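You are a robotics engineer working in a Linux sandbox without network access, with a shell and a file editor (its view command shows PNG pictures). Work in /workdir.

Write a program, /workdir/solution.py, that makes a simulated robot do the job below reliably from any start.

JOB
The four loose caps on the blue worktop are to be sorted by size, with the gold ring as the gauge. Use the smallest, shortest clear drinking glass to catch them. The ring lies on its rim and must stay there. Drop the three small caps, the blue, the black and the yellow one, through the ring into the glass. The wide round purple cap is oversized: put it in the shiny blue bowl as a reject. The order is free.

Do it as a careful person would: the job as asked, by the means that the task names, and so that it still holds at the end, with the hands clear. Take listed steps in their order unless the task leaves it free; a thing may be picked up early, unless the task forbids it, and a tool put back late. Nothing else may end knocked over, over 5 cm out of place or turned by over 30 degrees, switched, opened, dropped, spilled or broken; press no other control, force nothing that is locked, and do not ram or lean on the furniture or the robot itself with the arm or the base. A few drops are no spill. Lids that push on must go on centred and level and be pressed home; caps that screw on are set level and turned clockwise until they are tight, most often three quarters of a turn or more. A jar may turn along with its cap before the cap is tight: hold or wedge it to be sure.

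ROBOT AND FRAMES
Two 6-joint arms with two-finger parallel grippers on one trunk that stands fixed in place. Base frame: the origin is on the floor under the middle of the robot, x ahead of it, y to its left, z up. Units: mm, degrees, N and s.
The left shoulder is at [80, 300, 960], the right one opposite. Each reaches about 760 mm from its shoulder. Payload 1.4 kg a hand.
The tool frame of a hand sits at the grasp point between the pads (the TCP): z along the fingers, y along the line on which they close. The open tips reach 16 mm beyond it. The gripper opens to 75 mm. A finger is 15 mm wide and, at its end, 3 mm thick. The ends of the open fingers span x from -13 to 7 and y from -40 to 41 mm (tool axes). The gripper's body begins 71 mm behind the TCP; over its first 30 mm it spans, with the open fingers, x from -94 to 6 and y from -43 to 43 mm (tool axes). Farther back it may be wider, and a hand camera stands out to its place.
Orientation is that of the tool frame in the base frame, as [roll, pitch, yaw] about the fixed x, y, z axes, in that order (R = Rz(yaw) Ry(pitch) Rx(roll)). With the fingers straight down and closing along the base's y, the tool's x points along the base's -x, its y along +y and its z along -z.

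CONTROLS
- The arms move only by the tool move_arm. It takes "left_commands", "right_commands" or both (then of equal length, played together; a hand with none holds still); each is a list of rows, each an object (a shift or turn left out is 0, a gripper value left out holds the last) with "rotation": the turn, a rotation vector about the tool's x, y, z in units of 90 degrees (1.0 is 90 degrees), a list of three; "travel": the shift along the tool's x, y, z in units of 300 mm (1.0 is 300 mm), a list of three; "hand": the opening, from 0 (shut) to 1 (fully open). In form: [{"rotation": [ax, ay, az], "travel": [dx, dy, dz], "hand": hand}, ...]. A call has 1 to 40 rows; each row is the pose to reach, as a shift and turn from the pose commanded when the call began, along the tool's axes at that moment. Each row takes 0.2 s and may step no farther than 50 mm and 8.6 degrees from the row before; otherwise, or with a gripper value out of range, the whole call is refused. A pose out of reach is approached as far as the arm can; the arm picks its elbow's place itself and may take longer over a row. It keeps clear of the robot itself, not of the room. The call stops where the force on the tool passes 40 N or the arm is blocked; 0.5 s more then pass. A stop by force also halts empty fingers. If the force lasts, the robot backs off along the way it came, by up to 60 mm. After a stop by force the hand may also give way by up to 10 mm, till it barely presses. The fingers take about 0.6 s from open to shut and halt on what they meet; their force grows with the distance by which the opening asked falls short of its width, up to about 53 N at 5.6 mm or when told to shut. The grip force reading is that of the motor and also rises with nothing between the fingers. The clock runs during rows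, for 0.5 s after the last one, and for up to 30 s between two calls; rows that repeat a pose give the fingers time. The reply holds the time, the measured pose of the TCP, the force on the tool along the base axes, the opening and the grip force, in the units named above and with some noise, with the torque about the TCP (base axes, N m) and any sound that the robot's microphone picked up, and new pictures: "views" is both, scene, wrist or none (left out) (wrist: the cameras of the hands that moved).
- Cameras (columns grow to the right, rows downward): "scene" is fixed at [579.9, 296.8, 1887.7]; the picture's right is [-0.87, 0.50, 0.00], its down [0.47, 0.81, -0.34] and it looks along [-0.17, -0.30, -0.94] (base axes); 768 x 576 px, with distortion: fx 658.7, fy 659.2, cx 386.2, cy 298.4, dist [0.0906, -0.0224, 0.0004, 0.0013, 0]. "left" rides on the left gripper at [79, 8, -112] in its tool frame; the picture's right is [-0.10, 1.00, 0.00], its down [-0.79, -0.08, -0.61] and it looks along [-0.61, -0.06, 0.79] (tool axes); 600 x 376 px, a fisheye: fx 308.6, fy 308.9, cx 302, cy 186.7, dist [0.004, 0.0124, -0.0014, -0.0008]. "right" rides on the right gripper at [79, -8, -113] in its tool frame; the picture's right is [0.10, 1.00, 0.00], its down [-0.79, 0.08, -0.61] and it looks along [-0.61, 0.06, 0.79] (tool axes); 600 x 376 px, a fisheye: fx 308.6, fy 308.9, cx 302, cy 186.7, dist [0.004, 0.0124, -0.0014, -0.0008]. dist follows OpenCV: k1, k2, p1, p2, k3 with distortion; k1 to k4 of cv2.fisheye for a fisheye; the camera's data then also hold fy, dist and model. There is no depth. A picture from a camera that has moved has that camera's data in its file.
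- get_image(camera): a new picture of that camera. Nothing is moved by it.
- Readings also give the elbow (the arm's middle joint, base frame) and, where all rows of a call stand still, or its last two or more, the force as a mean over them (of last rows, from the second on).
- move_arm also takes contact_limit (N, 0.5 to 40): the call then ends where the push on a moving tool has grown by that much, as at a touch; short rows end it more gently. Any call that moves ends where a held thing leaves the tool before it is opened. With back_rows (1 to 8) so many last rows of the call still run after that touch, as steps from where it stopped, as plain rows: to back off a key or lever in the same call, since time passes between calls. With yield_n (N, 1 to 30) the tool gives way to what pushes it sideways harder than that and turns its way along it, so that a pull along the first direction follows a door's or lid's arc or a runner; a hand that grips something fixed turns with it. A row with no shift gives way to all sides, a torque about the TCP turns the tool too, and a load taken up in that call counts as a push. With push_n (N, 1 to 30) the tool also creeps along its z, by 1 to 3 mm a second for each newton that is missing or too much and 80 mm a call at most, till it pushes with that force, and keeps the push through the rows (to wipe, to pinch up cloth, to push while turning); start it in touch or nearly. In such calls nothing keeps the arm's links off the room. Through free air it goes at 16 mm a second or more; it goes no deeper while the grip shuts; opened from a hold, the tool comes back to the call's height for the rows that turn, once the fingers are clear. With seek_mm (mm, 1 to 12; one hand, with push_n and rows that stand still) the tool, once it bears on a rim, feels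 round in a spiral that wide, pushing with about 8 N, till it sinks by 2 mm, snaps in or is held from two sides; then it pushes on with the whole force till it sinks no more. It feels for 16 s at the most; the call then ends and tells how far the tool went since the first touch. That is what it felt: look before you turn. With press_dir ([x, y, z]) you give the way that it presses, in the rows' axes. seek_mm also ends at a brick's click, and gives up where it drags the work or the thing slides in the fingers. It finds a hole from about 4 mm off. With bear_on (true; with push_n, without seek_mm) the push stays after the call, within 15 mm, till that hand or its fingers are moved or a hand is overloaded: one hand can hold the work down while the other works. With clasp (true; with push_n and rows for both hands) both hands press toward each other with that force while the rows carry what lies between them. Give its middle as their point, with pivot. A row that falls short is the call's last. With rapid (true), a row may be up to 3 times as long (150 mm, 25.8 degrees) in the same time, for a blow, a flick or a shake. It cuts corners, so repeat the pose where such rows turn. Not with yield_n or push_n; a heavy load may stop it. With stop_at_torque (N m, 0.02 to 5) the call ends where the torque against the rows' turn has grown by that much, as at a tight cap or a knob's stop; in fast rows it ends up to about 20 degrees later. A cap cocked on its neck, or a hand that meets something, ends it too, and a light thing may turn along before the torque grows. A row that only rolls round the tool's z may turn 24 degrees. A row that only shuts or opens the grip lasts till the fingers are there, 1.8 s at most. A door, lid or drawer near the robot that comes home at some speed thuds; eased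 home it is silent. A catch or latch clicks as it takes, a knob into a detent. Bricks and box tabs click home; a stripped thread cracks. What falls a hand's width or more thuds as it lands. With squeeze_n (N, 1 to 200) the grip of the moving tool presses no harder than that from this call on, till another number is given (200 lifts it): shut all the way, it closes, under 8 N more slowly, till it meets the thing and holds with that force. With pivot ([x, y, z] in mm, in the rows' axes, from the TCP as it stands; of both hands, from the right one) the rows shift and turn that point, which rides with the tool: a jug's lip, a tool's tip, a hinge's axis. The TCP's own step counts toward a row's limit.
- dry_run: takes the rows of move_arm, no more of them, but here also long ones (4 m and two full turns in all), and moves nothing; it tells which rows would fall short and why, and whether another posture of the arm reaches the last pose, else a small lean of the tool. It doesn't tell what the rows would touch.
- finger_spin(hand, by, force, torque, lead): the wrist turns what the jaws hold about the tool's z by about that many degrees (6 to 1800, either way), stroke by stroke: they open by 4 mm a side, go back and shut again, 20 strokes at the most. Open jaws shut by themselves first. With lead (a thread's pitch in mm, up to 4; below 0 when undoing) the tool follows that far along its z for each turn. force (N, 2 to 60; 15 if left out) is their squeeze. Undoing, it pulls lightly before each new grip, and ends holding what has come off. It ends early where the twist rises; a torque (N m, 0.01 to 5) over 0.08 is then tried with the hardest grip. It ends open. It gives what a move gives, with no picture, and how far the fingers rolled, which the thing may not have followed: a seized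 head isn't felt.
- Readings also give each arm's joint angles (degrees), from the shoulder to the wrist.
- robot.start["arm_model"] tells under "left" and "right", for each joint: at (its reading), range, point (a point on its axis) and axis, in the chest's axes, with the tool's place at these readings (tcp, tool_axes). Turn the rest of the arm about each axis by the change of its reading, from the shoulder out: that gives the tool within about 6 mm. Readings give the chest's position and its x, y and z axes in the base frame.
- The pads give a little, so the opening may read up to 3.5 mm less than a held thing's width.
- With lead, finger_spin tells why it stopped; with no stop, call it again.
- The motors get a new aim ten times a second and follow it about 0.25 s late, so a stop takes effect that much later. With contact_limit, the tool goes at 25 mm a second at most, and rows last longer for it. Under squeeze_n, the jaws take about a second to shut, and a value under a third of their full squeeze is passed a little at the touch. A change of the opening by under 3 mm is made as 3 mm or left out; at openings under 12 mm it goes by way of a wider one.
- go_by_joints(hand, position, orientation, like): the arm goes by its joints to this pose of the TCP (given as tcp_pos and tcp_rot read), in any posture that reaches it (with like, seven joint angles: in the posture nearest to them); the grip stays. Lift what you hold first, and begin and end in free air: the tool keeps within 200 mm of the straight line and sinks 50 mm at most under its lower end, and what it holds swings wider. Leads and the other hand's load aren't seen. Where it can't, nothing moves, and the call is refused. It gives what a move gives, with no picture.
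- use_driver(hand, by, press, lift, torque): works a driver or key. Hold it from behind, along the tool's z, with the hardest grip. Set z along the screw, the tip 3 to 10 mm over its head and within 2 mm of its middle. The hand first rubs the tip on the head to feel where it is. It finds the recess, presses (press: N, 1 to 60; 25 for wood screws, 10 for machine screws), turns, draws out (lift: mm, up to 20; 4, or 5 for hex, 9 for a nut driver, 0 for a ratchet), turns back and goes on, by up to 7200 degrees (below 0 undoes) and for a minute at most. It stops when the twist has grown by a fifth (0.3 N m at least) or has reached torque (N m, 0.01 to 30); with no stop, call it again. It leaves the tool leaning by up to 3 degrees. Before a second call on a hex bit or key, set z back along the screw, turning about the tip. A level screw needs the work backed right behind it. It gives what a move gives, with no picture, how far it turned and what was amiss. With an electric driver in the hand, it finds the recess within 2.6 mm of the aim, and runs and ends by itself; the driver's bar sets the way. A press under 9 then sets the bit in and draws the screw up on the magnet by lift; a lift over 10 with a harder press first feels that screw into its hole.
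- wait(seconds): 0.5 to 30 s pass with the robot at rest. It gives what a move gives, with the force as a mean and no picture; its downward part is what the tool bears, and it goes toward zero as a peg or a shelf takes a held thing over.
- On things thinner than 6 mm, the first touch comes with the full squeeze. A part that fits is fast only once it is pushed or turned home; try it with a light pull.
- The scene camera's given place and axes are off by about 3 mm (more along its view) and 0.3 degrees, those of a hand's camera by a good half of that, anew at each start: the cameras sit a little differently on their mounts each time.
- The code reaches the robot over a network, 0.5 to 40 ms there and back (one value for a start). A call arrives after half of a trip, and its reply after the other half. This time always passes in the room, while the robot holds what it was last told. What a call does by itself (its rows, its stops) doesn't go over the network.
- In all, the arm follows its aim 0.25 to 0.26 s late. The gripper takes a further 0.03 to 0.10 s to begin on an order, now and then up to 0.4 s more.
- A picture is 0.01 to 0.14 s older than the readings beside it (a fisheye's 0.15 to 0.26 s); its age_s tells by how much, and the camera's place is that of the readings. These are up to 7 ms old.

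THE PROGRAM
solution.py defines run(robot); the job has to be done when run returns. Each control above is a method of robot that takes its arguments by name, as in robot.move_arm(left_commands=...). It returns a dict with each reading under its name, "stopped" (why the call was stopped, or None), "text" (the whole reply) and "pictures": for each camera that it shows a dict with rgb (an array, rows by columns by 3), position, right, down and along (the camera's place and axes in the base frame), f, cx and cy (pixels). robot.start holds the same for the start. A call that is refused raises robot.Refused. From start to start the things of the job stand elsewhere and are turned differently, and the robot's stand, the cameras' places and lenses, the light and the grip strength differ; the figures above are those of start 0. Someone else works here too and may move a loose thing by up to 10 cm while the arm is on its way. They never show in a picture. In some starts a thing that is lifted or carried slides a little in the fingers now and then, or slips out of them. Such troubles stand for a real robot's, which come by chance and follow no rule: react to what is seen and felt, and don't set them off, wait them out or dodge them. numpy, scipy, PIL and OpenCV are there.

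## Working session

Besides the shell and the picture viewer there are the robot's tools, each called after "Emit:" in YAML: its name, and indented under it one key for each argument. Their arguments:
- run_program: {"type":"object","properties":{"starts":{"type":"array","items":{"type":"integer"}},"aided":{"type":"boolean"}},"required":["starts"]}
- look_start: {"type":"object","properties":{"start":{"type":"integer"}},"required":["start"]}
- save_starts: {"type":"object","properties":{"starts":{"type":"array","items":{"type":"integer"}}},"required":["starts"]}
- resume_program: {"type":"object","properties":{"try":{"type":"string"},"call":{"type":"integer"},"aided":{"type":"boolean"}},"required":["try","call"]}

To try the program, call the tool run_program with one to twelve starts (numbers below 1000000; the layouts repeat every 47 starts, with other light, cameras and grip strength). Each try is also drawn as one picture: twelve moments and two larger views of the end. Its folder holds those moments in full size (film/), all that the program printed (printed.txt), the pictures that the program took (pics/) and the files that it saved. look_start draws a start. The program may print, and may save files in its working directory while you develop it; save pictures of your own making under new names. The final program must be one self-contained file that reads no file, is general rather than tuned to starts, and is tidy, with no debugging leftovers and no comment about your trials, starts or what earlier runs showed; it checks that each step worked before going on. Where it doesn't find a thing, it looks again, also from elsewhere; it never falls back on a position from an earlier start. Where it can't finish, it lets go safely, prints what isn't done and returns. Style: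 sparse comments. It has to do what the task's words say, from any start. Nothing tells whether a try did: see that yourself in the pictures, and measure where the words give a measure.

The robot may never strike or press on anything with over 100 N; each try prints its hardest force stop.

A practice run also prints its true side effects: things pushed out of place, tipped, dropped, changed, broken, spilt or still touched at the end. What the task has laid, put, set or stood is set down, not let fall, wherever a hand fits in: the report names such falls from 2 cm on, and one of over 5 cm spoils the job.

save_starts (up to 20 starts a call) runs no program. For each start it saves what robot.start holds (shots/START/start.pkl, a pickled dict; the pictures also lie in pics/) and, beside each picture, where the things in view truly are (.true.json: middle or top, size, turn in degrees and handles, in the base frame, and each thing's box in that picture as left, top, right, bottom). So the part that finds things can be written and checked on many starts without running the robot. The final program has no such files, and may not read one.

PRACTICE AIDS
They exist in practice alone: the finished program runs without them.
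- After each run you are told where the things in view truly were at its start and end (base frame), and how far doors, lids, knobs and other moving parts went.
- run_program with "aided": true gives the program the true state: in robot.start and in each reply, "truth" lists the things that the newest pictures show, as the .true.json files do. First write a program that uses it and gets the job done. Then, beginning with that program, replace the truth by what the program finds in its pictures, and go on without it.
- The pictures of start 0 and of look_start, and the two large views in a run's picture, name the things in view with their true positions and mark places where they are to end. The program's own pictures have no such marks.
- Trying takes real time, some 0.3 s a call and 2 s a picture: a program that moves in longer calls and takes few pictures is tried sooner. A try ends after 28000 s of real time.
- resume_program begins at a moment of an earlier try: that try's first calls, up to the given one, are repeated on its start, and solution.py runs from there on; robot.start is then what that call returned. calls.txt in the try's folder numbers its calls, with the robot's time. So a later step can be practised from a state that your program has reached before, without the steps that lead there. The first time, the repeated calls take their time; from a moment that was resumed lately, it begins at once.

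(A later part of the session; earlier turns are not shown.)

View /workdir/v/m0.png

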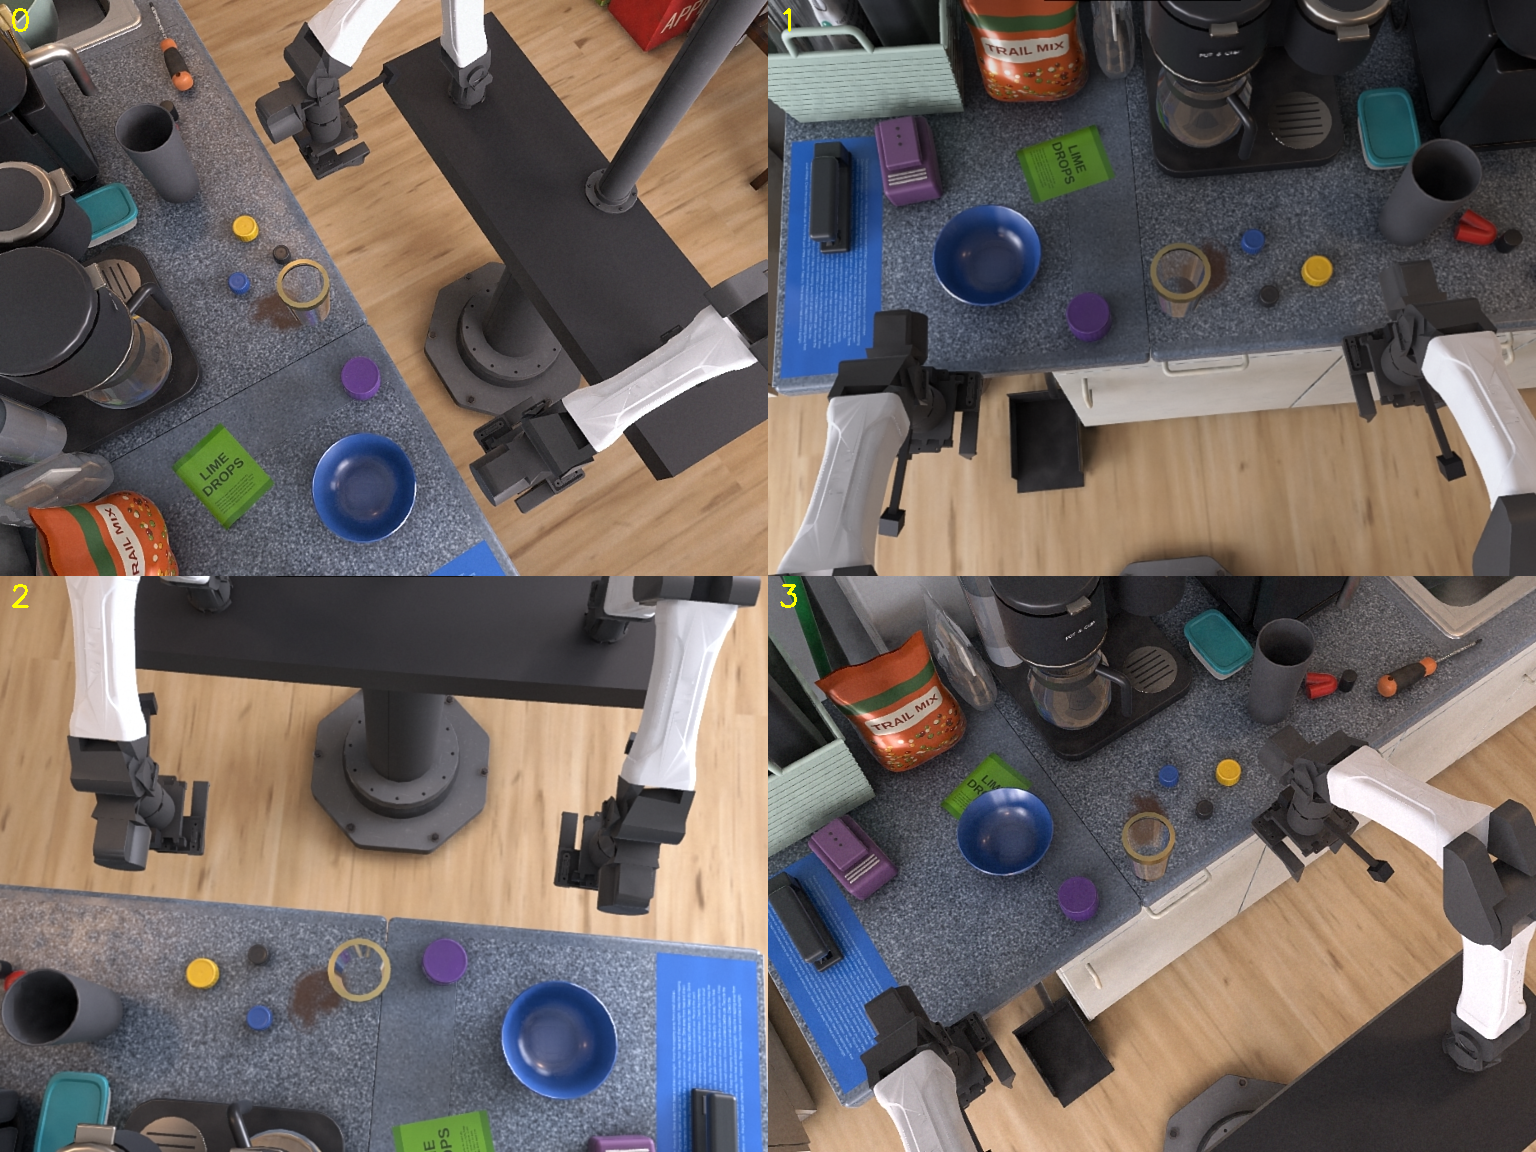

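View /workdir/v/m1.png

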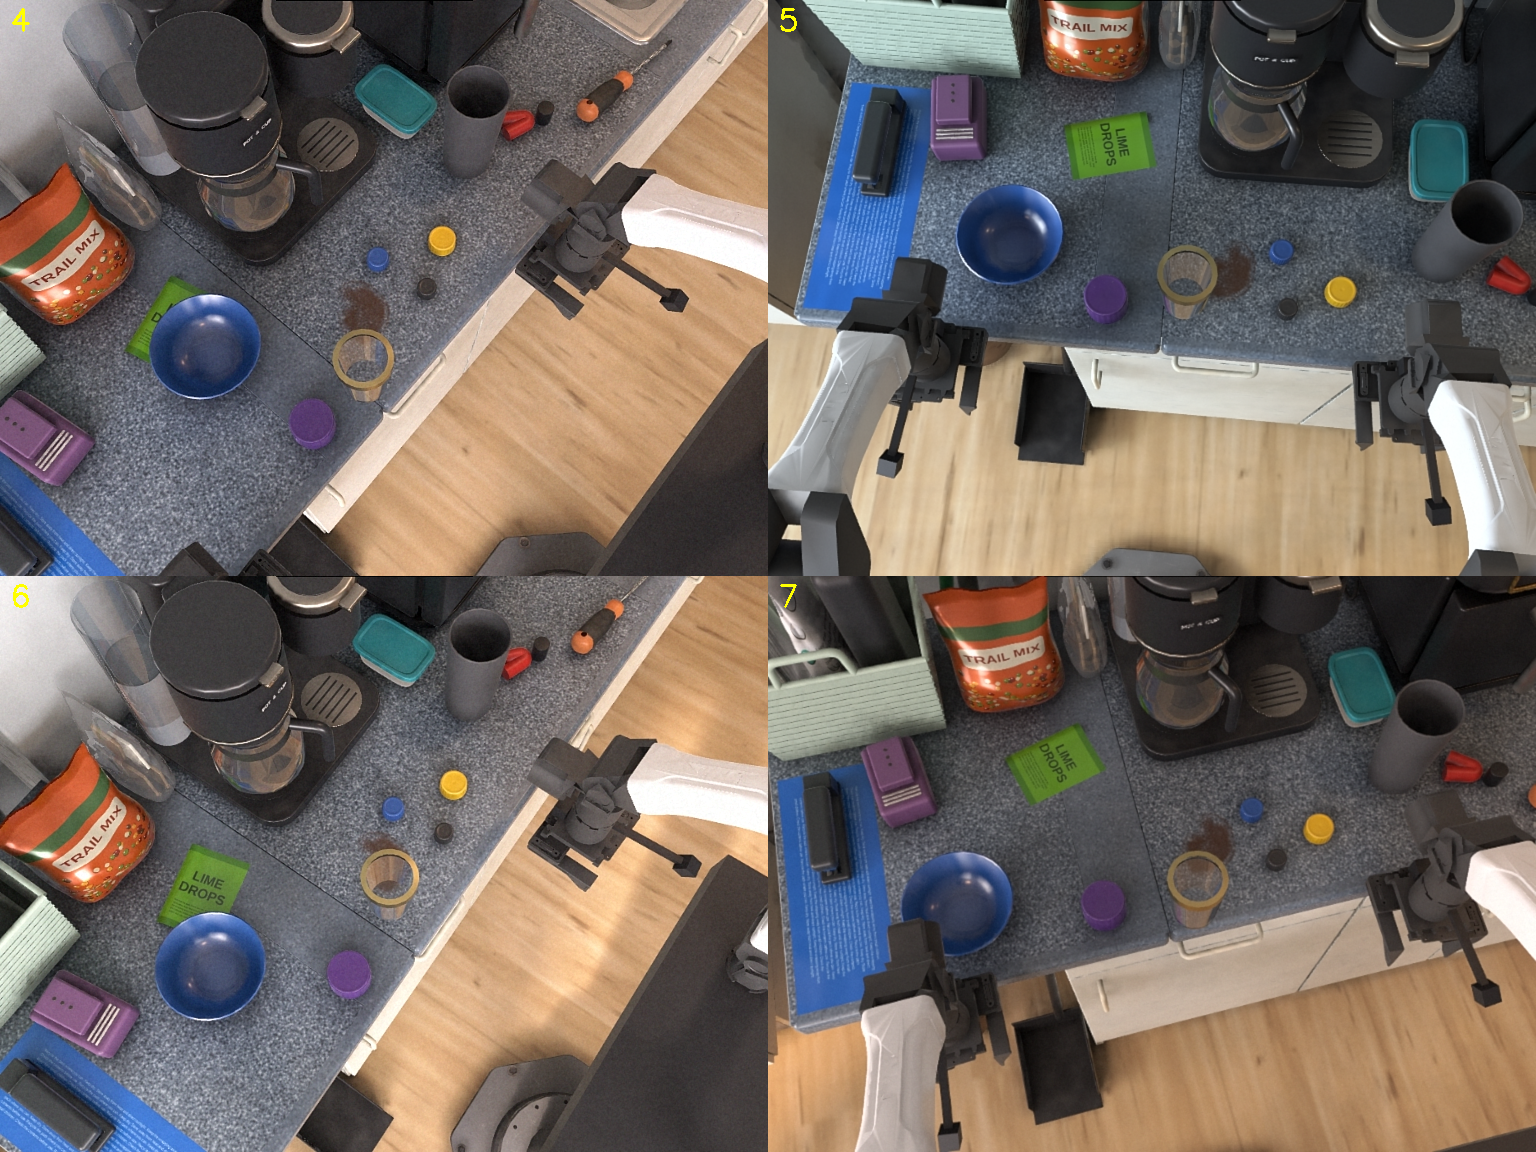

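View /workdir/v/m2.png

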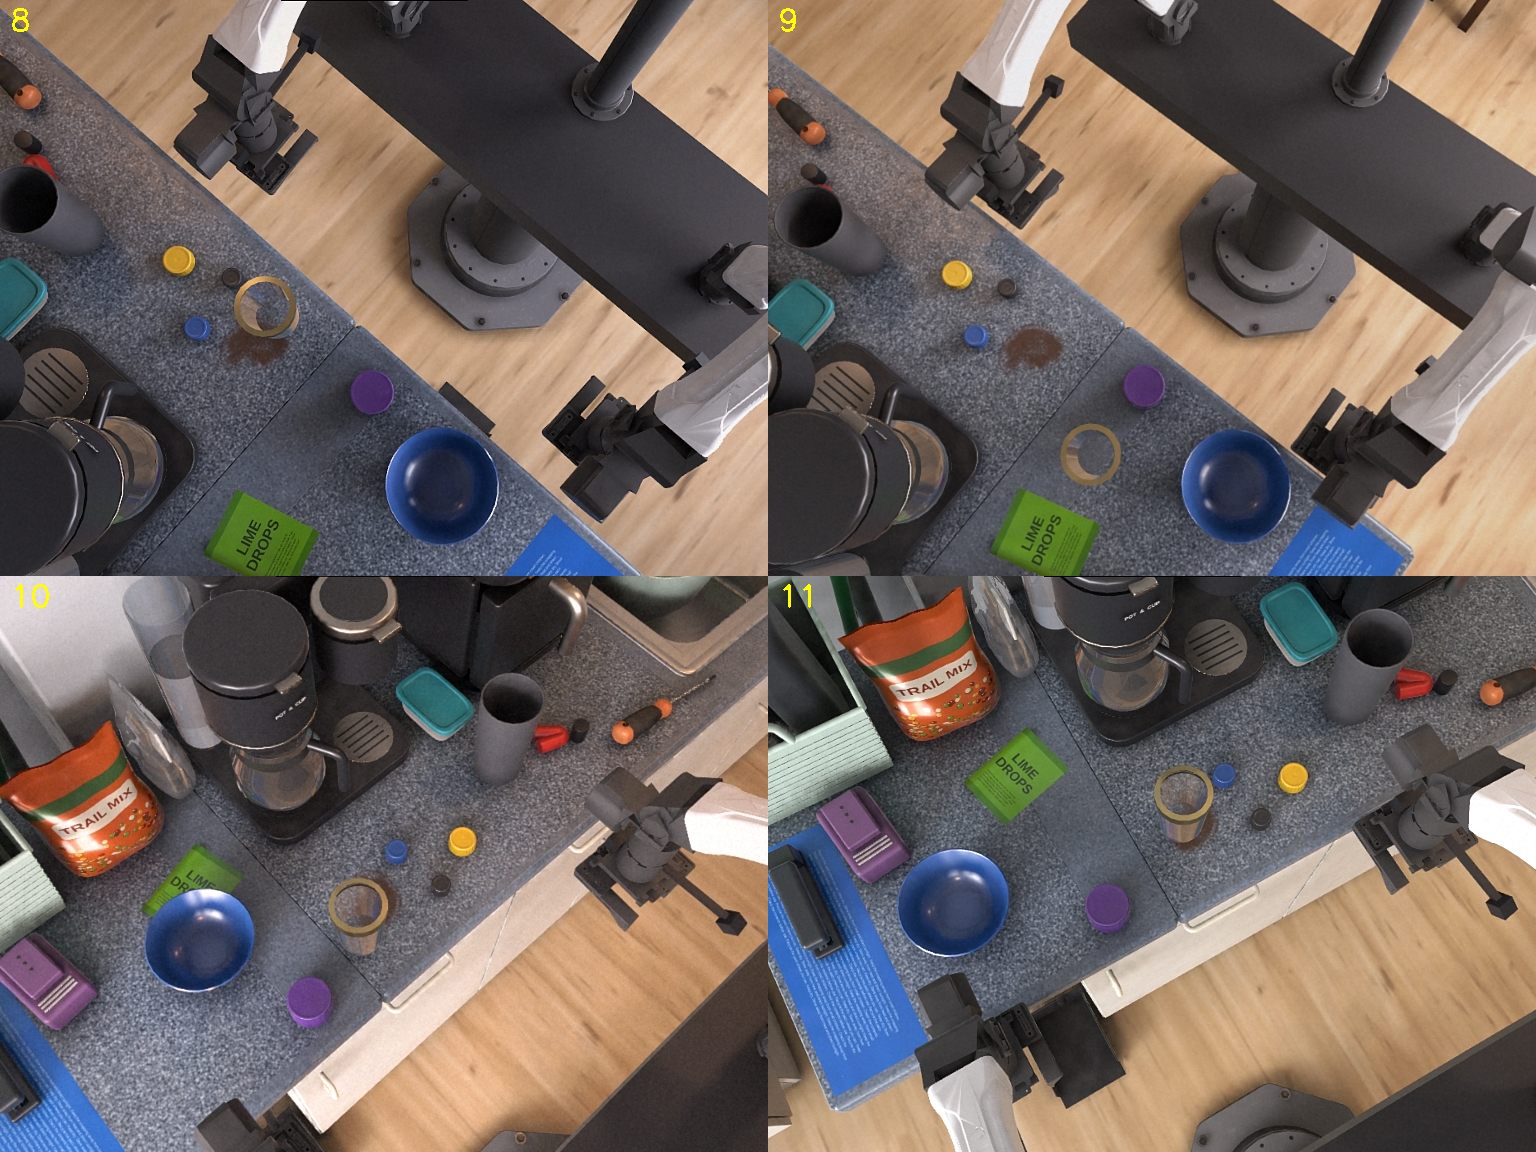

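Emit:
save_starts:
  starts: [20,21,22,23,24,25,26,27,28,29,30,31,32,33,34,35,36,37,38,39]

```text
shots/20: start.pkl, pics/000_scene.true.json, pics/000_right.true.json, pics/000_left.true.json
shots/21: start.pkl, pics/000_scene.true.json, pics/000_right.true.json, pics/000_left.true.json
shots/22: start.pkl, pics/000_scene.true.json, pics/000_right.true.json, pics/000_left.true.json
shots/23: start.pkl, pics/000_scene.true.json, pics/000_right.true.json, pics/000_left.true.json
shots/24: start.pkl, pics/000_scene.true.json, pics/000_right.true.json, pics/000_left.true.json
shots/25: start.pkl, pics/000_scene.true.json, pics/000_right.true.json, pics/000_left.true.json
shots/26: start.pkl, pics/000_scene.true.json, pics/000_right.true.json, pics/000_left.true.json
shots/27: start.pkl, pics/000_scene.true.json, pics/000_right.true.json, pics/000_left.true.json
shots/28: start.pkl, pics/000_scene.true.json, pics/000_right.true.json, pics/000_left.true.json
shots/29: start.pkl, pics/000_scene.true.json, pics/000_right.true.json, pics/000_left.true.json
shots/30: start.pkl, pics/000_scene.true.json, pics/000_right.true.json, pics/000_left.true.json
shots/31: start.pkl, pics/000_scene.true.json, pics/000_right.true.json, pics/000_left.true.json
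shots/32: start.pkl, pics/000_scene.true.json, pics/000_right.true.json, pics/000_left.true.json
shots/33: start.pkl, pics/000_scene.true.json, pics/000_right.true.json, pics/000_left.true.json
shots/34: start.pkl, pics/000_scene.true.json, pics/000_right.true.json, pics/000_left.true.json
shots/35: start.pkl, pics/000_scene.true.json, pics/000_right.true.json, pics/000_left.true.json
shots/36: start.pkl, pics/000_scene.true.json, pics/000_right.true.json, pics/000_left.true.json
shots/37: start.pkl, pics/000_scene.true.json, pics/000_right.true.json, pics/000_left.true.json
shots/38: start.pkl, pics/000_scene.true.json, pics/000_right.true.json, pics/000_left.true.json
shots/39: start.pkl, pics/000_scene.true.json, pics/000_right.true.json, pics/000_left.true.json
```

Emit:
save_starts:
  starts: [40,41,42,43,44,45,46,47,48,49,50,51,52,53,54,55,56,57,58,59]

```text
shots/40: start.pkl, pics/000_scene.true.json, pics/000_right.true.json, pics/000_left.true.json
shots/41: start.pkl, pics/000_scene.true.json, pics/000_right.true.json, pics/000_left.true.json
shots/42: start.pkl, pics/000_scene.true.json, pics/000_right.true.json, pics/000_left.true.json
shots/43: start.pkl, pics/000_scene.true.json, pics/000_right.true.json, pics/000_left.true.json
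shots/44: start.pkl, pics/000_scene.true.json, pics/000_right.true.json, pics/000_left.true.json
shots/45: start.pkl, pics/000_scene.true.json, pics/000_right.true.json, pics/000_left.true.json
shots/46: start.pkl, pics/000_scene.true.json, pics/000_right.true.json, pics/000_left.true.json
shots/47: start.pkl, pics/000_scene.true.json, pics/000_right.true.json, pics/000_left.true.json
shots/48: start.pkl, pics/000_scene.true.json, pics/000_right.true.json, pics/000_left.true.json
shots/49: start.pkl, pics/000_scene.true.json, pics/000_right.true.json, pics/000_left.true.json
shots/50: start.pkl, pics/000_scene.true.json, pics/000_right.true.json, pics/000_left.true.json
shots/51: start.pkl, pics/000_scene.true.json, pics/000_right.true.json, pics/000_left.true.json
shots/52: start.pkl, pics/000_scene.true.json, pics/000_right.true.json, pics/000_left.true.json
shots/53: start.pkl, pics/000_scene.true.json, pics/000_right.true.json, pics/000_left.true.json
shots/54: start.pkl, pics/000_scene.true.json, pics/000_right.true.json, pics/000_left.true.json
shots/55: start.pkl, pics/000_scene.true.json, pics/000_right.true.json, pics/000_left.true.json
shots/56: start.pkl, pics/000_scene.true.json, pics/000_right.true.json, pics/000_left.true.json
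shots/57: start.pkl, pics/000_scene.true.json, pics/000_right.true.json, pics/000_left.true.json
shots/58: start.pkl, pics/000_scene.true.json, pics/000_right.true.json, pics/000_left.true.json
shots/59: start.pkl, pics/000_scene.true.json, pics/000_right.true.json, pics/000_left.true.json
```

```bash
cd /workdir; cat > truth.py <<'E'
import json,pickle,numpy as np
SZ={32:'blue',28:'black',39:'yellow',58:'purple'}
def name_things(things):
    o={}
    for x in things:
        if x['name']=='lid':
            k=min(SZ,key=lambda d:abs(d-max(x['size'][:2])))
            o[SZ[k]]=np.array(x['centre'])
        elif x['name']=='jar ring': o['ring']=np.array(x['centre'])
        elif x['name']=='cereal bowl': o['bowl']=np.array(x['centre'])
        elif x['name']=='tall tumbler': o['tumbler']=np.array(x['centre'])
        elif x['name']=='drinking glass': o['glass']=np.array(x['centre'])
    return o
def load(s):
    d=pickle.load(open(f'/workdir/shots/{s}/start.pkl','rb'))
    return d,name_things(json.load(open(f'/workdir/shots/{s}/pics/000_scene.true.json'))['things'])
E
python3 - <<'E'
from truth import *
for s in range(60):
    d,o=load(s)
    g=lambda k: o[k][:2].astype(int).tolist() if k in o else None
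    r=lambda k,y: int(np.hypot(o[k][0]-60,o[k][1]-y))-20 if k in o else None
    dist=lambda a,b:int(np.linalg.norm(o[a][:2]-o[b][:2]))
    print(s,'blue',g('blue'),r('blue',-300),'blk',(o['black']-o['blue'])[:2].astype(int),'yel',(o['yellow']-o['blue'])[:2].astype(int),'pur',g('purple'),r('purple',300),'ring',g('ring'),r('ring',-300),r('ring',300),'bowl',g('bowl'),r('bowl',300),'near',[dist('ring',k) for k in('blue','black','purple','bowl')],dist('bowl','purple'),int(d['right_tcp_pos'][0]))
E
```

```text
0 blue [590, -140] 533 blk [-80 -10] yel [-50 -80] pur [500, 90] 467 ring [511, -51] 495 551 bowl [570, 227] 495 near [119, 99, 141, 284] 153 306
1 blue [640, -140] 581 blk [-80 -10] yel [-50 -80] pur [550, 90] 513 ring [573, -30] 559 589 bowl [636, 213] 562 near [128, 120, 122, 251] 150 397
2 blue [690, -140] 630 blk [-80 -10] yel [-50 -80] pur [600, 90] 559 ring [627, -14] 615 628 bowl [684, 232] 607 near [140, 137, 107, 252] 164 397
3 blue [640, -190] 570 blk [-80 -10] yel [-50 -80] pur [550, 40] 534 ring [541, -80] 508 592 bowl [688, 72] 648 near [147, 121, 120, 211] 141 399
4 blue [640, -140] 581 blk [-80 -10] yel [-50 -80] pur [550, 90] 513 ring [540, 1] 546 545 bowl [714, 108] 661 near [172, 152, 89, 204] 164 393
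5 blue [640, -140] 581 blk [-80 -10] yel [-50 -80] pur [550, 90] 513 ring [566, -13] 561 574 bowl [618, 221] 543 near [146, 137, 104, 239] 147 397
6 blue [590, -190] 521 blk [-80 -10] yel [-50 -80] pur [500, 40] 491 ring [518, -78] 488 573 bowl [646, 135] 588 near [133, 122, 119, 248] 174 306
7 blue [640, -140] 581 blk [-80 -10] yel [-50 -80] pur [550, 90] 513 ring [524, -26] 518 547 bowl [587, 268] 507 near [162, 129, 118, 300] 181 398
8 blue [590, -190] 521 blk [-80 -10] yel [-50 -80] pur [500, 40] 491 ring [509, -123] 462 596 bowl [528, 179] 463 near [105, 77, 163, 302] 141 306
9 blue [640, -190] 570 blk [-80 -10] yel [-50 -80] pur [550, 40] 534 ring [660, 46] 672 631 bowl [577, 211] 504 near [236, 265, 110, 184] 173 396
10 blue [590, -90] 550 blk [-80 -10] yel [-50 -80] pur [500, 140] 448 ring [532, 28] 554 524 bowl [648, 196] 577 near [131, 129, 116, 204] 158 306
11 blue [640, -140] 581 blk [-80 -10] yel [-50 -80] pur [550, 90] 513 ring [612, -56] 583 636 bowl [644, 256] 565 near [88, 107, 158, 313] 190 396
12 blue [590, -140] 533 blk [-80 -10] yel [-50 -80] pur [500, 90] 467 ring [589, 68] 624 557 bowl [553, 245] 476 near [208, 231, 91, 180] 163 306
13 blue [640, -140] 581 blk [-80 -10] yel [-50 -80] pur [550, 90] 513 ring [524, -25] 519 546 bowl [698, 120] 642 near [163, 130, 117, 226] 151 395
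14 blue [640, -140] 581 blk [-80 -10] yel [-50 -80] pur [550, 90] 513 ring [596, -59] 567 625 bowl [700, 139] 639 near [92, 97, 155, 223] 157 396
15 blue [590, -190] 521 blk [-80 -10] yel [-50 -80] pur [500, 40] 491 ring [529, -72] 501 578 bowl [651, 110] 600 near [132, 129, 115, 219] 166 306
16 blue [640, -190] 570 blk [-80 -10] yel [-50 -80] pur [550, 40] 534 ring [522, -72] 495 573 bowl [569, 199] 498 near [166, 133, 115, 275] 160 397
17 blue [690, -140] 630 blk [-80 -10] yel [-50 -80] pur [600, 90] 559 ring [571, -20] 562 582 bowl [655, 264] 576 near [169, 135, 113, 296] 182 397
18 blue [640, -190] 570 blk [-80 -10] yel [-50 -80] pur [550, 40] 534 ring [645, 16] 644 630 bowl [554, 170] 490 near [206, 232, 97, 178] 130 396
19 blue [640, -140] 581 blk [-80 -10] yel [-50 -80] pur [550, 90] 513 ring [637, -58] 605 659 bowl [706, 143] 644 near [82, 119, 171, 212] 164 393
20 blue [640, -90] 596 blk [-80 -10] yel [-50 -80] pur [550, 140] 495 ring [646, 4] 640 636 bowl [599, 298] 519 near [94, 134, 166, 297] 165 396
21 blue [640, -90] 596 blk [-80 -10] yel [-50 -80] pur [550, 140] 495 ring [548, -30] 537 569 bowl [694, 185] 624 near [109, 71, 170, 259] 150 398
22 blue [640, -140] 581 blk [-80 -10] yel [-50 -80] pur [550, 90] 513 ring [583, -56] 557 612 bowl [688, 156] 624 near [101, 96, 149, 236] 152 397
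23 blue [640, -140] 581 blk [-80 -10] yel [-50 -80] pur [550, 90] 513 ring [634, -56] 603 655 bowl [698, 122] 642 near [84, 119, 168, 189] 151 397
24 blue [590, -190] 521 blk [-80 -10] yel [-50 -80] pur [500, 40] 491 ring [492, -96] 457 566 bowl [560, 226] 485 near [135, 105, 136, 329] 195 307
25 blue [640, -90] 596 blk [-80 -10] yel [-50 -80] pur [550, 140] 495 ring [603, -6] 597 603 bowl [706, 212] 631 near [91, 103, 155, 241] 171 396
26 blue [690, -190] 619 blk [-80 -10] yel [-50 -80] pur [600, 40] 579 ring [574, -57] 548 605 bowl [742, 133] 682 near [176, 147, 100, 253] 169 398
27 blue [640, -140] 581 blk [-80 -10] yel [-50 -80] pur [550, 90] 513 ring [563, 0] 565 565 bowl [570, 264] 491 near [159, 150, 90, 264] 175 395
28 blue [640, -140] 581 blk [-80 -10] yel [-50 -80] pur [550, 90] 513 ring [551, -18] 546 564 bowl [614, 249] 536 near [151, 132, 108, 274] 171 396
29 blue [640, -190] 570 blk [-80 -10] yel [-50 -80] pur [550, 40] 534 ring [621, -94] 577 665 bowl [625, 200] 553 near [97, 122, 151, 294] 176 398
30 blue [690, -190] 619 blk [-80 -10] yel [-50 -80] pur [600, 40] 579 ring [634, -99] 588 679 bowl [761, 97] 709 near [106, 103, 143, 233] 170 397
31 blue [640, -140] 581 blk [-80 -10] yel [-50 -80] pur [550, 90] 513 ring [593, -4] 589 593 bowl [595, 266] 516 near [143, 149, 103, 270] 181 397
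32 blue [590, -190] 521 blk [-80 -10] yel [-50 -80] pur [500, 40] 491 ring [526, -115] 481 604 bowl [568, 188] 500 near [98, 86, 157, 305] 162 306
33 blue [590, -140] 533 blk [-80 -10] yel [-50 -80] pur [500, 90] 467 ring [540, -54] 519 576 bowl [548, 266] 469 near [99, 100, 149, 320] 182 305
34 blue [590, -140] 533 blk [-80 -10] yel [-50 -80] pur [500, 90] 467 ring [584, -30] 569 599 bowl [576, 270] 496 near [110, 140, 146, 300] 195 302
35 blue [640, -140] 581 blk [-80 -10] yel [-50 -80] pur [550, 90] 513 ring [545, -55] 523 581 bowl [717, 139] 656 near [127, 96, 145, 259] 174 398
36 blue [640, -140] 581 blk [-80 -10] yel [-50 -80] pur [550, 90] 513 ring [593, -60] 564 623 bowl [605, 233] 529 near [92, 95, 156, 293] 153 397
37 blue [590, -190] 521 blk [-80 -10] yel [-50 -80] pur [500, 40] 491 ring [537, -73] 508 585 bowl [523, 154] 465 near [128, 129, 118, 227] 116 306
38 blue [640, -90] 596 blk [-80 -10] yel [-50 -80] pur [550, 140] 495 ring [641, 73] 670 603 bowl [614, 328] 534 near [163, 191, 113, 256] 198 397
39 blue [640, -140] 581 blk [-80 -10] yel [-50 -80] pur [550, 90] 513 ring [635, -34] 613 644 bowl [610, 233] 534 near [106, 138, 150, 268] 155 393
40 blue [590, -90] 550 blk [-80 -10] yel [-50 -80] pur [500, 140] 448 ring [476, -30] 475 510 bowl [574, 273] 494 near [128, 77, 171, 318] 152 307
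41 blue [590, -140] 533 blk [-80 -10] yel [-50 -80] pur [500, 90] 467 ring [550, -24] 542 567 bowl [637, 134] 580 near [122, 132, 124, 180] 143 307
42 blue [690, -190] 619 blk [-80 -10] yel [-50 -80] pur [600, 40] 579 ring [680, -49] 648 691 bowl [680, 218] 605 near [141, 166, 119, 267] 195 399
43 blue [640, -140] 581 blk [-80 -10] yel [-50 -80] pur [550, 90] 513 ring [547, -20] 541 562 bowl [626, 228] 550 near [151, 130, 110, 260] 157 396
44 blue [640, -140] 581 blk [-80 -10] yel [-50 -80] pur [550, 90] 513 ring [589, -46] 566 612 bowl [672, 148] 610 near [106, 107, 141, 211] 135 398
45 blue [640, -140] 581 blk [-80 -10] yel [-50 -80] pur [550, 90] 513 ring [516, -7] 522 529 bowl [580, 210] 507 near [181, 149, 102, 226] 123 396
46 blue [640, -90] 596 blk [-80 -10] yel [-50 -80] pur [550, 140] 495 ring [533, -16] 531 548 bowl [688, 215] 613 near [130, 88, 156, 278] 157 397
47 blue [590, -140] 533 blk [-80 -10] yel [-50 -80] pur [500, 90] 467 ring [511, -51] 495 551 bowl [570, 227] 495 near [119, 99, 141, 284] 153 306
48 blue [640, -140] 581 blk [-80 -10] yel [-50 -80] pur [550, 90] 513 ring [573, -30] 559 589 bowl [636, 213] 562 near [128, 120, 122, 251] 150 397
49 blue [690, -140] 630 blk [-80 -10] yel [-50 -80] pur [600, 90] 559 ring [627, -14] 615 628 bowl [684, 232] 607 near [140, 137, 107, 252] 164 397
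50 blue [640, -190] 570 blk [-80 -10] yel [-50 -80] pur [550, 40] 534 ring [541, -80] 508 592 bowl [688, 72] 648 near [147, 121, 120, 211] 141 398
51 blue [640, -140] 581 blk [-80 -10] yel [-50 -80] pur [550, 90] 513 ring [540, 1] 546 545 bowl [714, 108] 661 near [172, 152, 89, 204] 164 393
52 blue [640, -140] 581 blk [-80 -10] yel [-50 -80] pur [550, 90] 513 ring [566, -13] 561 574 bowl [618, 221] 543 near [146, 137, 104, 239] 147 397
53 blue [590, -190] 521 blk [-80 -10] yel [-50 -80] pur [500, 40] 491 ring [518, -78] 488 573 bowl [646, 135] 588 near [133, 122, 119, 248] 174 306
54 blue [640, -140] 581 blk [-80 -10] yel [-50 -80] pur [550, 90] 513 ring [524, -26] 518 547 bowl [587, 268] 507 near [162, 129, 118, 300] 181 398
55 blue [590, -190] 521 blk [-80 -10] yel [-50 -80] pur [500, 40] 491 ring [509, -123] 462 596 bowl [528, 179] 463 near [105, 77, 163, 302] 141 306
56 blue [640, -190] 570 blk [-80 -10] yel [-50 -80] pur [550, 40] 534 ring [660, 46] 672 631 bowl [577, 211] 504 near [236, 265, 110, 184] 173 396
57 blue [590, -90] 550 blk [-80 -10] yel [-50 -80] pur [500, 140] 448 ring [532, 28] 554 524 bowl [648, 196] 577 near [131, 129, 116, 204] 158 306
58 blue [640, -140] 581 blk [-80 -10] yel [-50 -80] pur [550, 90] 513 ring [612, -56] 583 636 bowl [644, 256] 565 near [88, 107, 158, 313] 190 396
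59 blue [590, -140] 533 blk [-80 -10] yel [-50 -80] pur [500, 90] 467 ring [589, 68] 624 557 bowl [553, 245] 476 near [208, 231, 91, 180] 163 307
```

```bash
cd /workdir; cat > base.py <<'E'
import numpy as np, cv2, pickle
from scipy.spatial.transform import Rotation as Rot
def rmat(rpy): return Rot.from_euler('xyz',rpy,degrees=True).as_matrix()
def hand_rot(heading,tilt):
    return Rot.from_euler('z',heading,degrees=True).as_matrix()@Rot.from_euler('y',-tilt,degrees=True).as_matrix()@np.diag([-1.,1,-1])
class Bot:
    def __init__(s,robot):
        s.r=robot; s.last=robot.start; s.log=[]
    def pose(s,h):
        return np.array(s.last[h+'_tcp_pos']),rmat(s.last[h+'_tcp_rot'])
    def move(s,h,p,R,hand=None,step=25,rstep=5,views='none',hold=1,**kw):
        p0,R0=s.pose(h)
        d=R0.T@(np.array(p,float)-p0); rv=Rot.from_matrix(R0.T@R).as_rotvec(degrees=True)
        n=max(1,int(np.ceil(max(np.linalg.norm(d)/step,np.linalg.norm(rv)/rstep))))
        rows=[{'travel':list(d*min(i,n)/n/300),'rotation':list(rv*min(i,n)/n/90)} for i in range(1,n+1+hold)]
        if hand is not None:
            for r in rows:r['hand']=hand
        a={h+'_commands':rows}
        if views!='none':a['views']=views
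        s.last=s.r.move_arm(**a,**kw)
        p1,R1=s.pose(h)
        print(h,'goal',np.round(p,1),'err',np.round(p1-p,1),np.round(Rot.from_matrix(R1@R.T).as_rotvec(degrees=True),1),'F',s.last[h+'_contact_force'],'J',s.last[h+'_joint angles'],s.last['stopped'])
        return s.last
    def snap(s,tag,*cams):
        for c in cams:
            r=s.r.get_image(camera=c)
            s.log.append((tag,c,r,dict(s.last)))
    def save(s):
        pickle.dump(s.log,open('log.pkl','wb'))
E
cp base.py solution.py; cat >> solution.py <<'E'
def run(robot):
    b=Bot(robot)
    for h,sg in(('right',-1),('left',1)):
        p,R=b.pose(h)
        b.move(h,[p[0]-20,p[1],1100],hand_rot(0,0))
    b.move('right',[480,-150,1150],hand_rot(0,90))
    b.move('right',[480,-150,1150],hand_rot(0,90))
    print(b.last['text'])
    b.snap('a','scene','right')
    print(b.log[-1][2].keys(),b.log[-1][2]['text'])
    R=hand_rot(0,90)@Rot.from_euler('z',90,degrees=True).as_matrix()
    b.move('right',[480,-150,1250],R)
    b.snap('b','scene')
    b.move('right',[480,-150,1250],R,hand=0,hold=5)
    b.snap('c','scene','right')
    b.move('right',[480,-150,1150],hand_rot(0,50),hand=1)
    b.move('left',[400,100,1130],hand_rot(-85,50))
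    b.snap('d','scene','left')
    b.move('left',[380,300,1100],hand_rot(0,0))
    for t,z in((30,1100),(30,1050),(45,1050),(45,1000)):
        b.move('right',[530,-180,z],hand_rot(15,t))
        b.move('right',[530,-180,z],hand_rot(15,t))
        b.snap(f'e{t}_{z}','right')
    b.snap('f','scene')
    b.save()
E
```

```text
(no output)
```

Emit:
run_program:
  starts: [2]
  aided: true

```text
start 2: the program ran to its end; ended at 36 s after 29 calls; force stops 0; side effects: none; picture: runs/005_start2/film.png
truly, at the start (base frame, mm): lid middle [690.0, -140.0, 923.0], turned -180.0 degrees; glass top [627.0, -14.0, 921.0], turned 61.0 degrees; lid middle [610.0, -150.0, 923.0], turned -180.0 degrees; lid middle [640.0, -220.0, 923.0], turned -180.0 degrees; lid middle [600.0, 90.0, 934.0], turned -180.0 degrees; breakfast bowl top [684.0, 232.0, 920.0], turned 109.0 degrees; jar ring middle [627.0, -14.0, 1012.0], turned 61.0 degrees; cereal bowl middle [684.0, 232.0, 942.0], turned 109.0 degrees; jar gripper middle [670.0, -452.0, 927.0], turned -120.0 degrees; tall tumbler middle [700.0, -350.0, 994.0], turned -180.0 degrees; blue leaflet middle [730.0, 428.0, 914.0], its own corners [[900.0, 491.0, 914.0], [560.0, 490.0, 914.0], [560.0, 366.0, 914.0], [900.0, 366.0, 914.0]], 100% lying open; cross screwdriver middle [600.0, -610.0, 929.0], turned -96.0 degrees; drinking glass middle [627.0, -14.0, 959.0], turned 61.0 degrees; stapler arm middle [786.0, 425.0, 957.0], turned to -0.0 degrees (shut 0.0, open 6.0); narrow drawer middle [763.0, -461.0, 764.0], slid to 0.0 (shut 0.0, open 354.0); snack box middle [830.0, -342.0, 934.0], turned 180.0 degrees
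truly, at the end (base frame, mm): lid middle [690.0, -140.0, 923.0], turned -180.0 degrees; glass top [627.0, -14.0, 921.0], turned 61.0 degrees; lid middle [610.0, -150.0, 923.0], turned -180.0 degrees; lid middle [640.0, -220.0, 923.0], turned -180.0 degrees; lid middle [600.0, 90.0, 934.0], turned -180.0 degrees; breakfast bowl top [684.0, 232.0, 920.0], turned 109.0 degrees; jar ring middle [627.0, -14.0, 1012.0], turned 61.0 degrees; drinking glass middle [627.0, -14.0, 959.0], turned 61.0 degrees; tall tumbler middle [700.0, -350.0, 994.0], turned -180.0 degrees; jar gripper middle [670.0, -452.0, 927.0], turned -120.0 degrees; cereal bowl middle [684.0, 232.0, 942.0], turned 109.0 degrees; snack box middle [830.0, -342.0, 934.0], turned 180.0 degrees; wide drawer middle [761.0, -69.0, 761.0], slid to 0.0 (shut 0.0, open 354.0); glass coffee pot middle [859.0, -99.0, 1006.0], turned -62.0 degrees; coffee maker pod lid middle [863.0, -225.0, 1204.0], turned to -0.0 degrees (shut 0.0, open 95.0); cross screwdriver middle [600.0, -610.0, 929.0], turned -96.0 degrees
truly, parts that move: stapler arm turns from 0 (shut) to 6 (open) degrees: -0 at the start, -0 to -0 on the way, -0 at the end; narrow drawer slides from 0 (shut) to 354 (open) mm: 0 at the start, 0 to 0 on the way, 0 at the end; coffee maker pod lid turns from 0 (shut) to 95 (open) degrees: -0 at the start, -0 to -0 on the way, -0 at the end; coffee maker filter lid turns from 0 (shut) to 95 (open) degrees: -0 at the start, -0 to -0 on the way, -0 at the end; air fryer heat dial turns from 0 (shut) to 270 (open) degrees: 0 at the start, 0 to 0 on the way, 0 at the end; wide drawer slides from 0 (shut) to 354 (open) mm: 0 at the start, 0 to 0 on the way, 0 at the end
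79.7]
left_contact_force: [-0.9, -0.2, -1.9]
left_wrist_torque: [0.02, -0.06, -0.03]
left_grip_width: 74.9
left_grip_force: 0.1
left_joint angles: [0.4, 23.3, 0.0, 69.6, 87.4, 89.8, 0.1]
left_elbow: [184.0, 299.0, 1202.0]
right_tcp_pos: [479.2, -149.4, 1152.1]
right_tcp_rot: [1.6, 89.5, 1.8]
right_contact_force: [1.2, -1.1, 1.8]
right_wrist_torque: [-0.01, 0.01, 0.04]
right_grip_width: 74.9
right_grip_force: 0.1
right_joint angles: [30.7, -11.2, 0.0, 120.6, -19.9, 120.5, -0.3]
right_elbow: [32.8, -316.2, 1219.1]
right joints allow a turn about the tool's z of: [110.0, -110.0]
chest position: [-0.0, 0.1, 960.0]
chest axes: [[1.0, 0.0, 0.0], [0.0, 1.0, 0.0], [0.0, 0.0, 1.0]]
dict_keys(['stopped', 'text', 'taken', 'truth', 'pictures']) taken
right goal [ 480 -150 1250] err [  3.4   2.9 -15.8] [-1.3  1.5 -0.3] F [0.6, 0.4, -1.0] J [23.1, -14.4, 0.0, 112.2, -6.1, 113.4, 89.4] None
right goal [ 480 -150 1250] err [0.5 1.8 1. ] [ 0. -0. -0.] F [-0.3, 0.0, -2.5] J [23.0, -14.8, 0.0, 110.4, -5.6, 113.0, 90.1] None
right goal [ 480 -150 1150] err [-0.5 -3.6  6.8] [ 1.1 -1.  -0.2] F [-4.1, -2.9, -4.8] J [24.4, 12.1, 0.0, 61.5, 57.9, 108.2, 16.8] None
left goal [ 400  100 1130] err [-4.4  1.4  4.7] [ 0.2 -0.5  0.7] F [-4.5, -0.1, -4.2] J [17.2, 15.7, 0.0, 57.5, 81.7, 45.5, -56.8] None
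left goal [ 380  300 1100] err [  11.9 -132.9   18.2] [-23.9 -26.4 -52.2] F [-1.6, 0.2, -3.2] J [13.0, 15.4, 0.0, 56.2, 87.5, 62.1, -35.6] None
right goal [ 530 -180 1100] err [-13.5   7.1  14.8] [ 0.5 -5.  -3.3] F [2.0, 1.3, 0.3] J [16.4, 41.3, 0.0, 17.4, 86.4, 93.3, 3.5] None
right goal [ 530 -180 1100] err [-13.6   6.7  11.4] [ 0.4 -4.4 -3.1] F [-3.7, 0.1, -0.6] J [16.3, 41.6, 0.0, 17.5, 86.6, 93.0, 3.3] None
right goal [ 530 -180 1050] err [1.5 1.  5.5] [ 0.1 -0.6  0.2] F [2.0, 0.8, 2.3] J [14.4, 36.2, 0.0, 41.3, 71.9, 89.7, -0.8] None
right goal [ 530 -180 1050] err [-0.6  0.4 -5.1] [-0.2  0.9  0.2] F [8.0, 2.9, 6.1] J [14.3, 36.1, 0.0, 43.7, 71.1, 89.6, -0.8] None
right goal [ 530 -180 1050] err [ 2.  -0.4 -6.3] [-0.   0.9  0.1] F [4.7, 1.0, 1.9] J [14.0, 17.9, 0.0, 77.7, 40.3, 89.1, -0.6] None
right goal [ 530 -180 1050] err [ 0.  -0.7 -0.5] [0.1 0.1 0. ] F [3.0, 1.8, 0.1] J [14.0, 17.0, 0.0, 78.0, 40.1, 89.1, -0.7] None
right goal [ 530 -180 1000] err [1.1 0.7 2.5] [ 0.1 -0.3 -0. ] F [4.3, 1.3, 1.8] J [14.2, 16.4, 0.0, 89.8, 28.5, 89.4, -0.5] None
right goal [ 530 -180 1000] err [-0.2 -0.8 -1.9] [ 0.1  0.  -0. ] F [3.4, -0.2, 1.4] J [14.1, 16.2, 0.0, 90.8, 27.9, 89.4, -0.5] None
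```

```bash
cd /workdir; ls runs/005_start2 runs/005_start2/pics; head -12 runs/005_start2/printed.txt; cat runs/005_start2/calls.txt | cut -c1-150 | head; python3 - <<'E'
import pickle,cv2,numpy as np
L=pickle.load(open('runs/005_start2/log.pkl','rb'))
ims={(t,c):r['pictures'][c]['rgb'][:,:,::-1] for t,c,r,l in L}
print(ims.keys())
cv2.imwrite('v/a.png',np.vstack([np.hstack([ims['a','scene'],ims['b','scene']]),np.hstack([ims['d','scene'],ims['f','scene']])]))
w=[v for k,v in ims.items() if k[1]!='scene']+[np.zeros((376,600,3),np.uint8)]
cv2.imwrite('v/b.png',np.vstack([np.hstack(w[i:i+2]) for i in range(0,8,2)]))
E
```

```text
runs/005_start2:
calls.txt
film
film.png
log.pkl
pics
printed.txt
solution.py

runs/005_start2/pics:
000_left.json
000_left.png
000_right.json
000_right.png
000_scene.json
000_scene.png
006_scene.json
006_scene.png
007_right.json
007_right.png
009_scene.json
009_scene.png
011_scene.json
011_scene.png
012_right.json
012_right.png
016_scene.json
016_scene.png
017_left.json
017_left.png
021_right.json
021_right.png
025_right.json
025_right.png
028_right.json
028_right.png
032_right.json
032_right.png
033_scene.json
033_scene.png
right goal [ 377.1 -302.6 1100. ] err [  5.8  -0.1 -89.1] [-0.3  0.7  0. ] F [3.9, 0.5, 0.0] J [-0.3, 22.8, 0.0, 70.2, 87.7, 90.3, -0.3] None
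left goal [ 378.   296.6 1100. ] err [  8.8   0.  -90.2] [-0.2  0.3 -0.3] F [-0.9, -0.1, -1.6] J [0.4, 23.3, 0.0, 69.6, 87.4, 89.8, 0.1] None
right goal [ 480 -150 1150] err [ 0.5 -1.6 11.2] [ 0.8 -1.2  0.1] F [-0.1, -0.9, 0.5] J [30.3, -11.4, 0.0, 119.5, -19.6, 120.2, 0.1] None
right goal [ 480 -150 1150] err [-0.8  0.6  2.1] [ 0.  -0.5  0.2] F [1.2, -1.1, 1.8] J [30.7, -11.2, 0.0, 120.6, -19.9, 120.5, -0.3] None
clock: 8.9
left_tcp_pos: [387.0, 296.7, 1010.1]
left_tcp_rot: [-179.8, -0.3, 179.7]
left_contact_force: [-0.9, -0.2, -1.9]
left_wrist_torque: [0.02, -0.06, -0.03]
left_grip_width: 74.9
left_grip_force: 0.1
left_joint angles: [0.4, 23.3, 0.0, 69.6, 87.4, 89.8, 0.1]
1 1.8 s move_arm
2 3.5 s move_arm
3 8.0 s move_arm
4 8.9 s move_arm
5 9.0 s get_image
6 9.0 s get_image
7 13.3 s move_arm
8 13.3 s get_image
9 15.1 s move_arm
10 15.1 s get_image
dict_keys([('a', 'scene'), ('a', 'right'), ('b', 'scene'), ('c', 'scene'), ('c', 'right'), ('d', 'scene'), ('d', 'left'), ('e30_1100', 'right'), ('e30_1050', 'right'), ('e45_1050', 'right'), ('e45_1000', 'right'), ('f', 'scene')])
```

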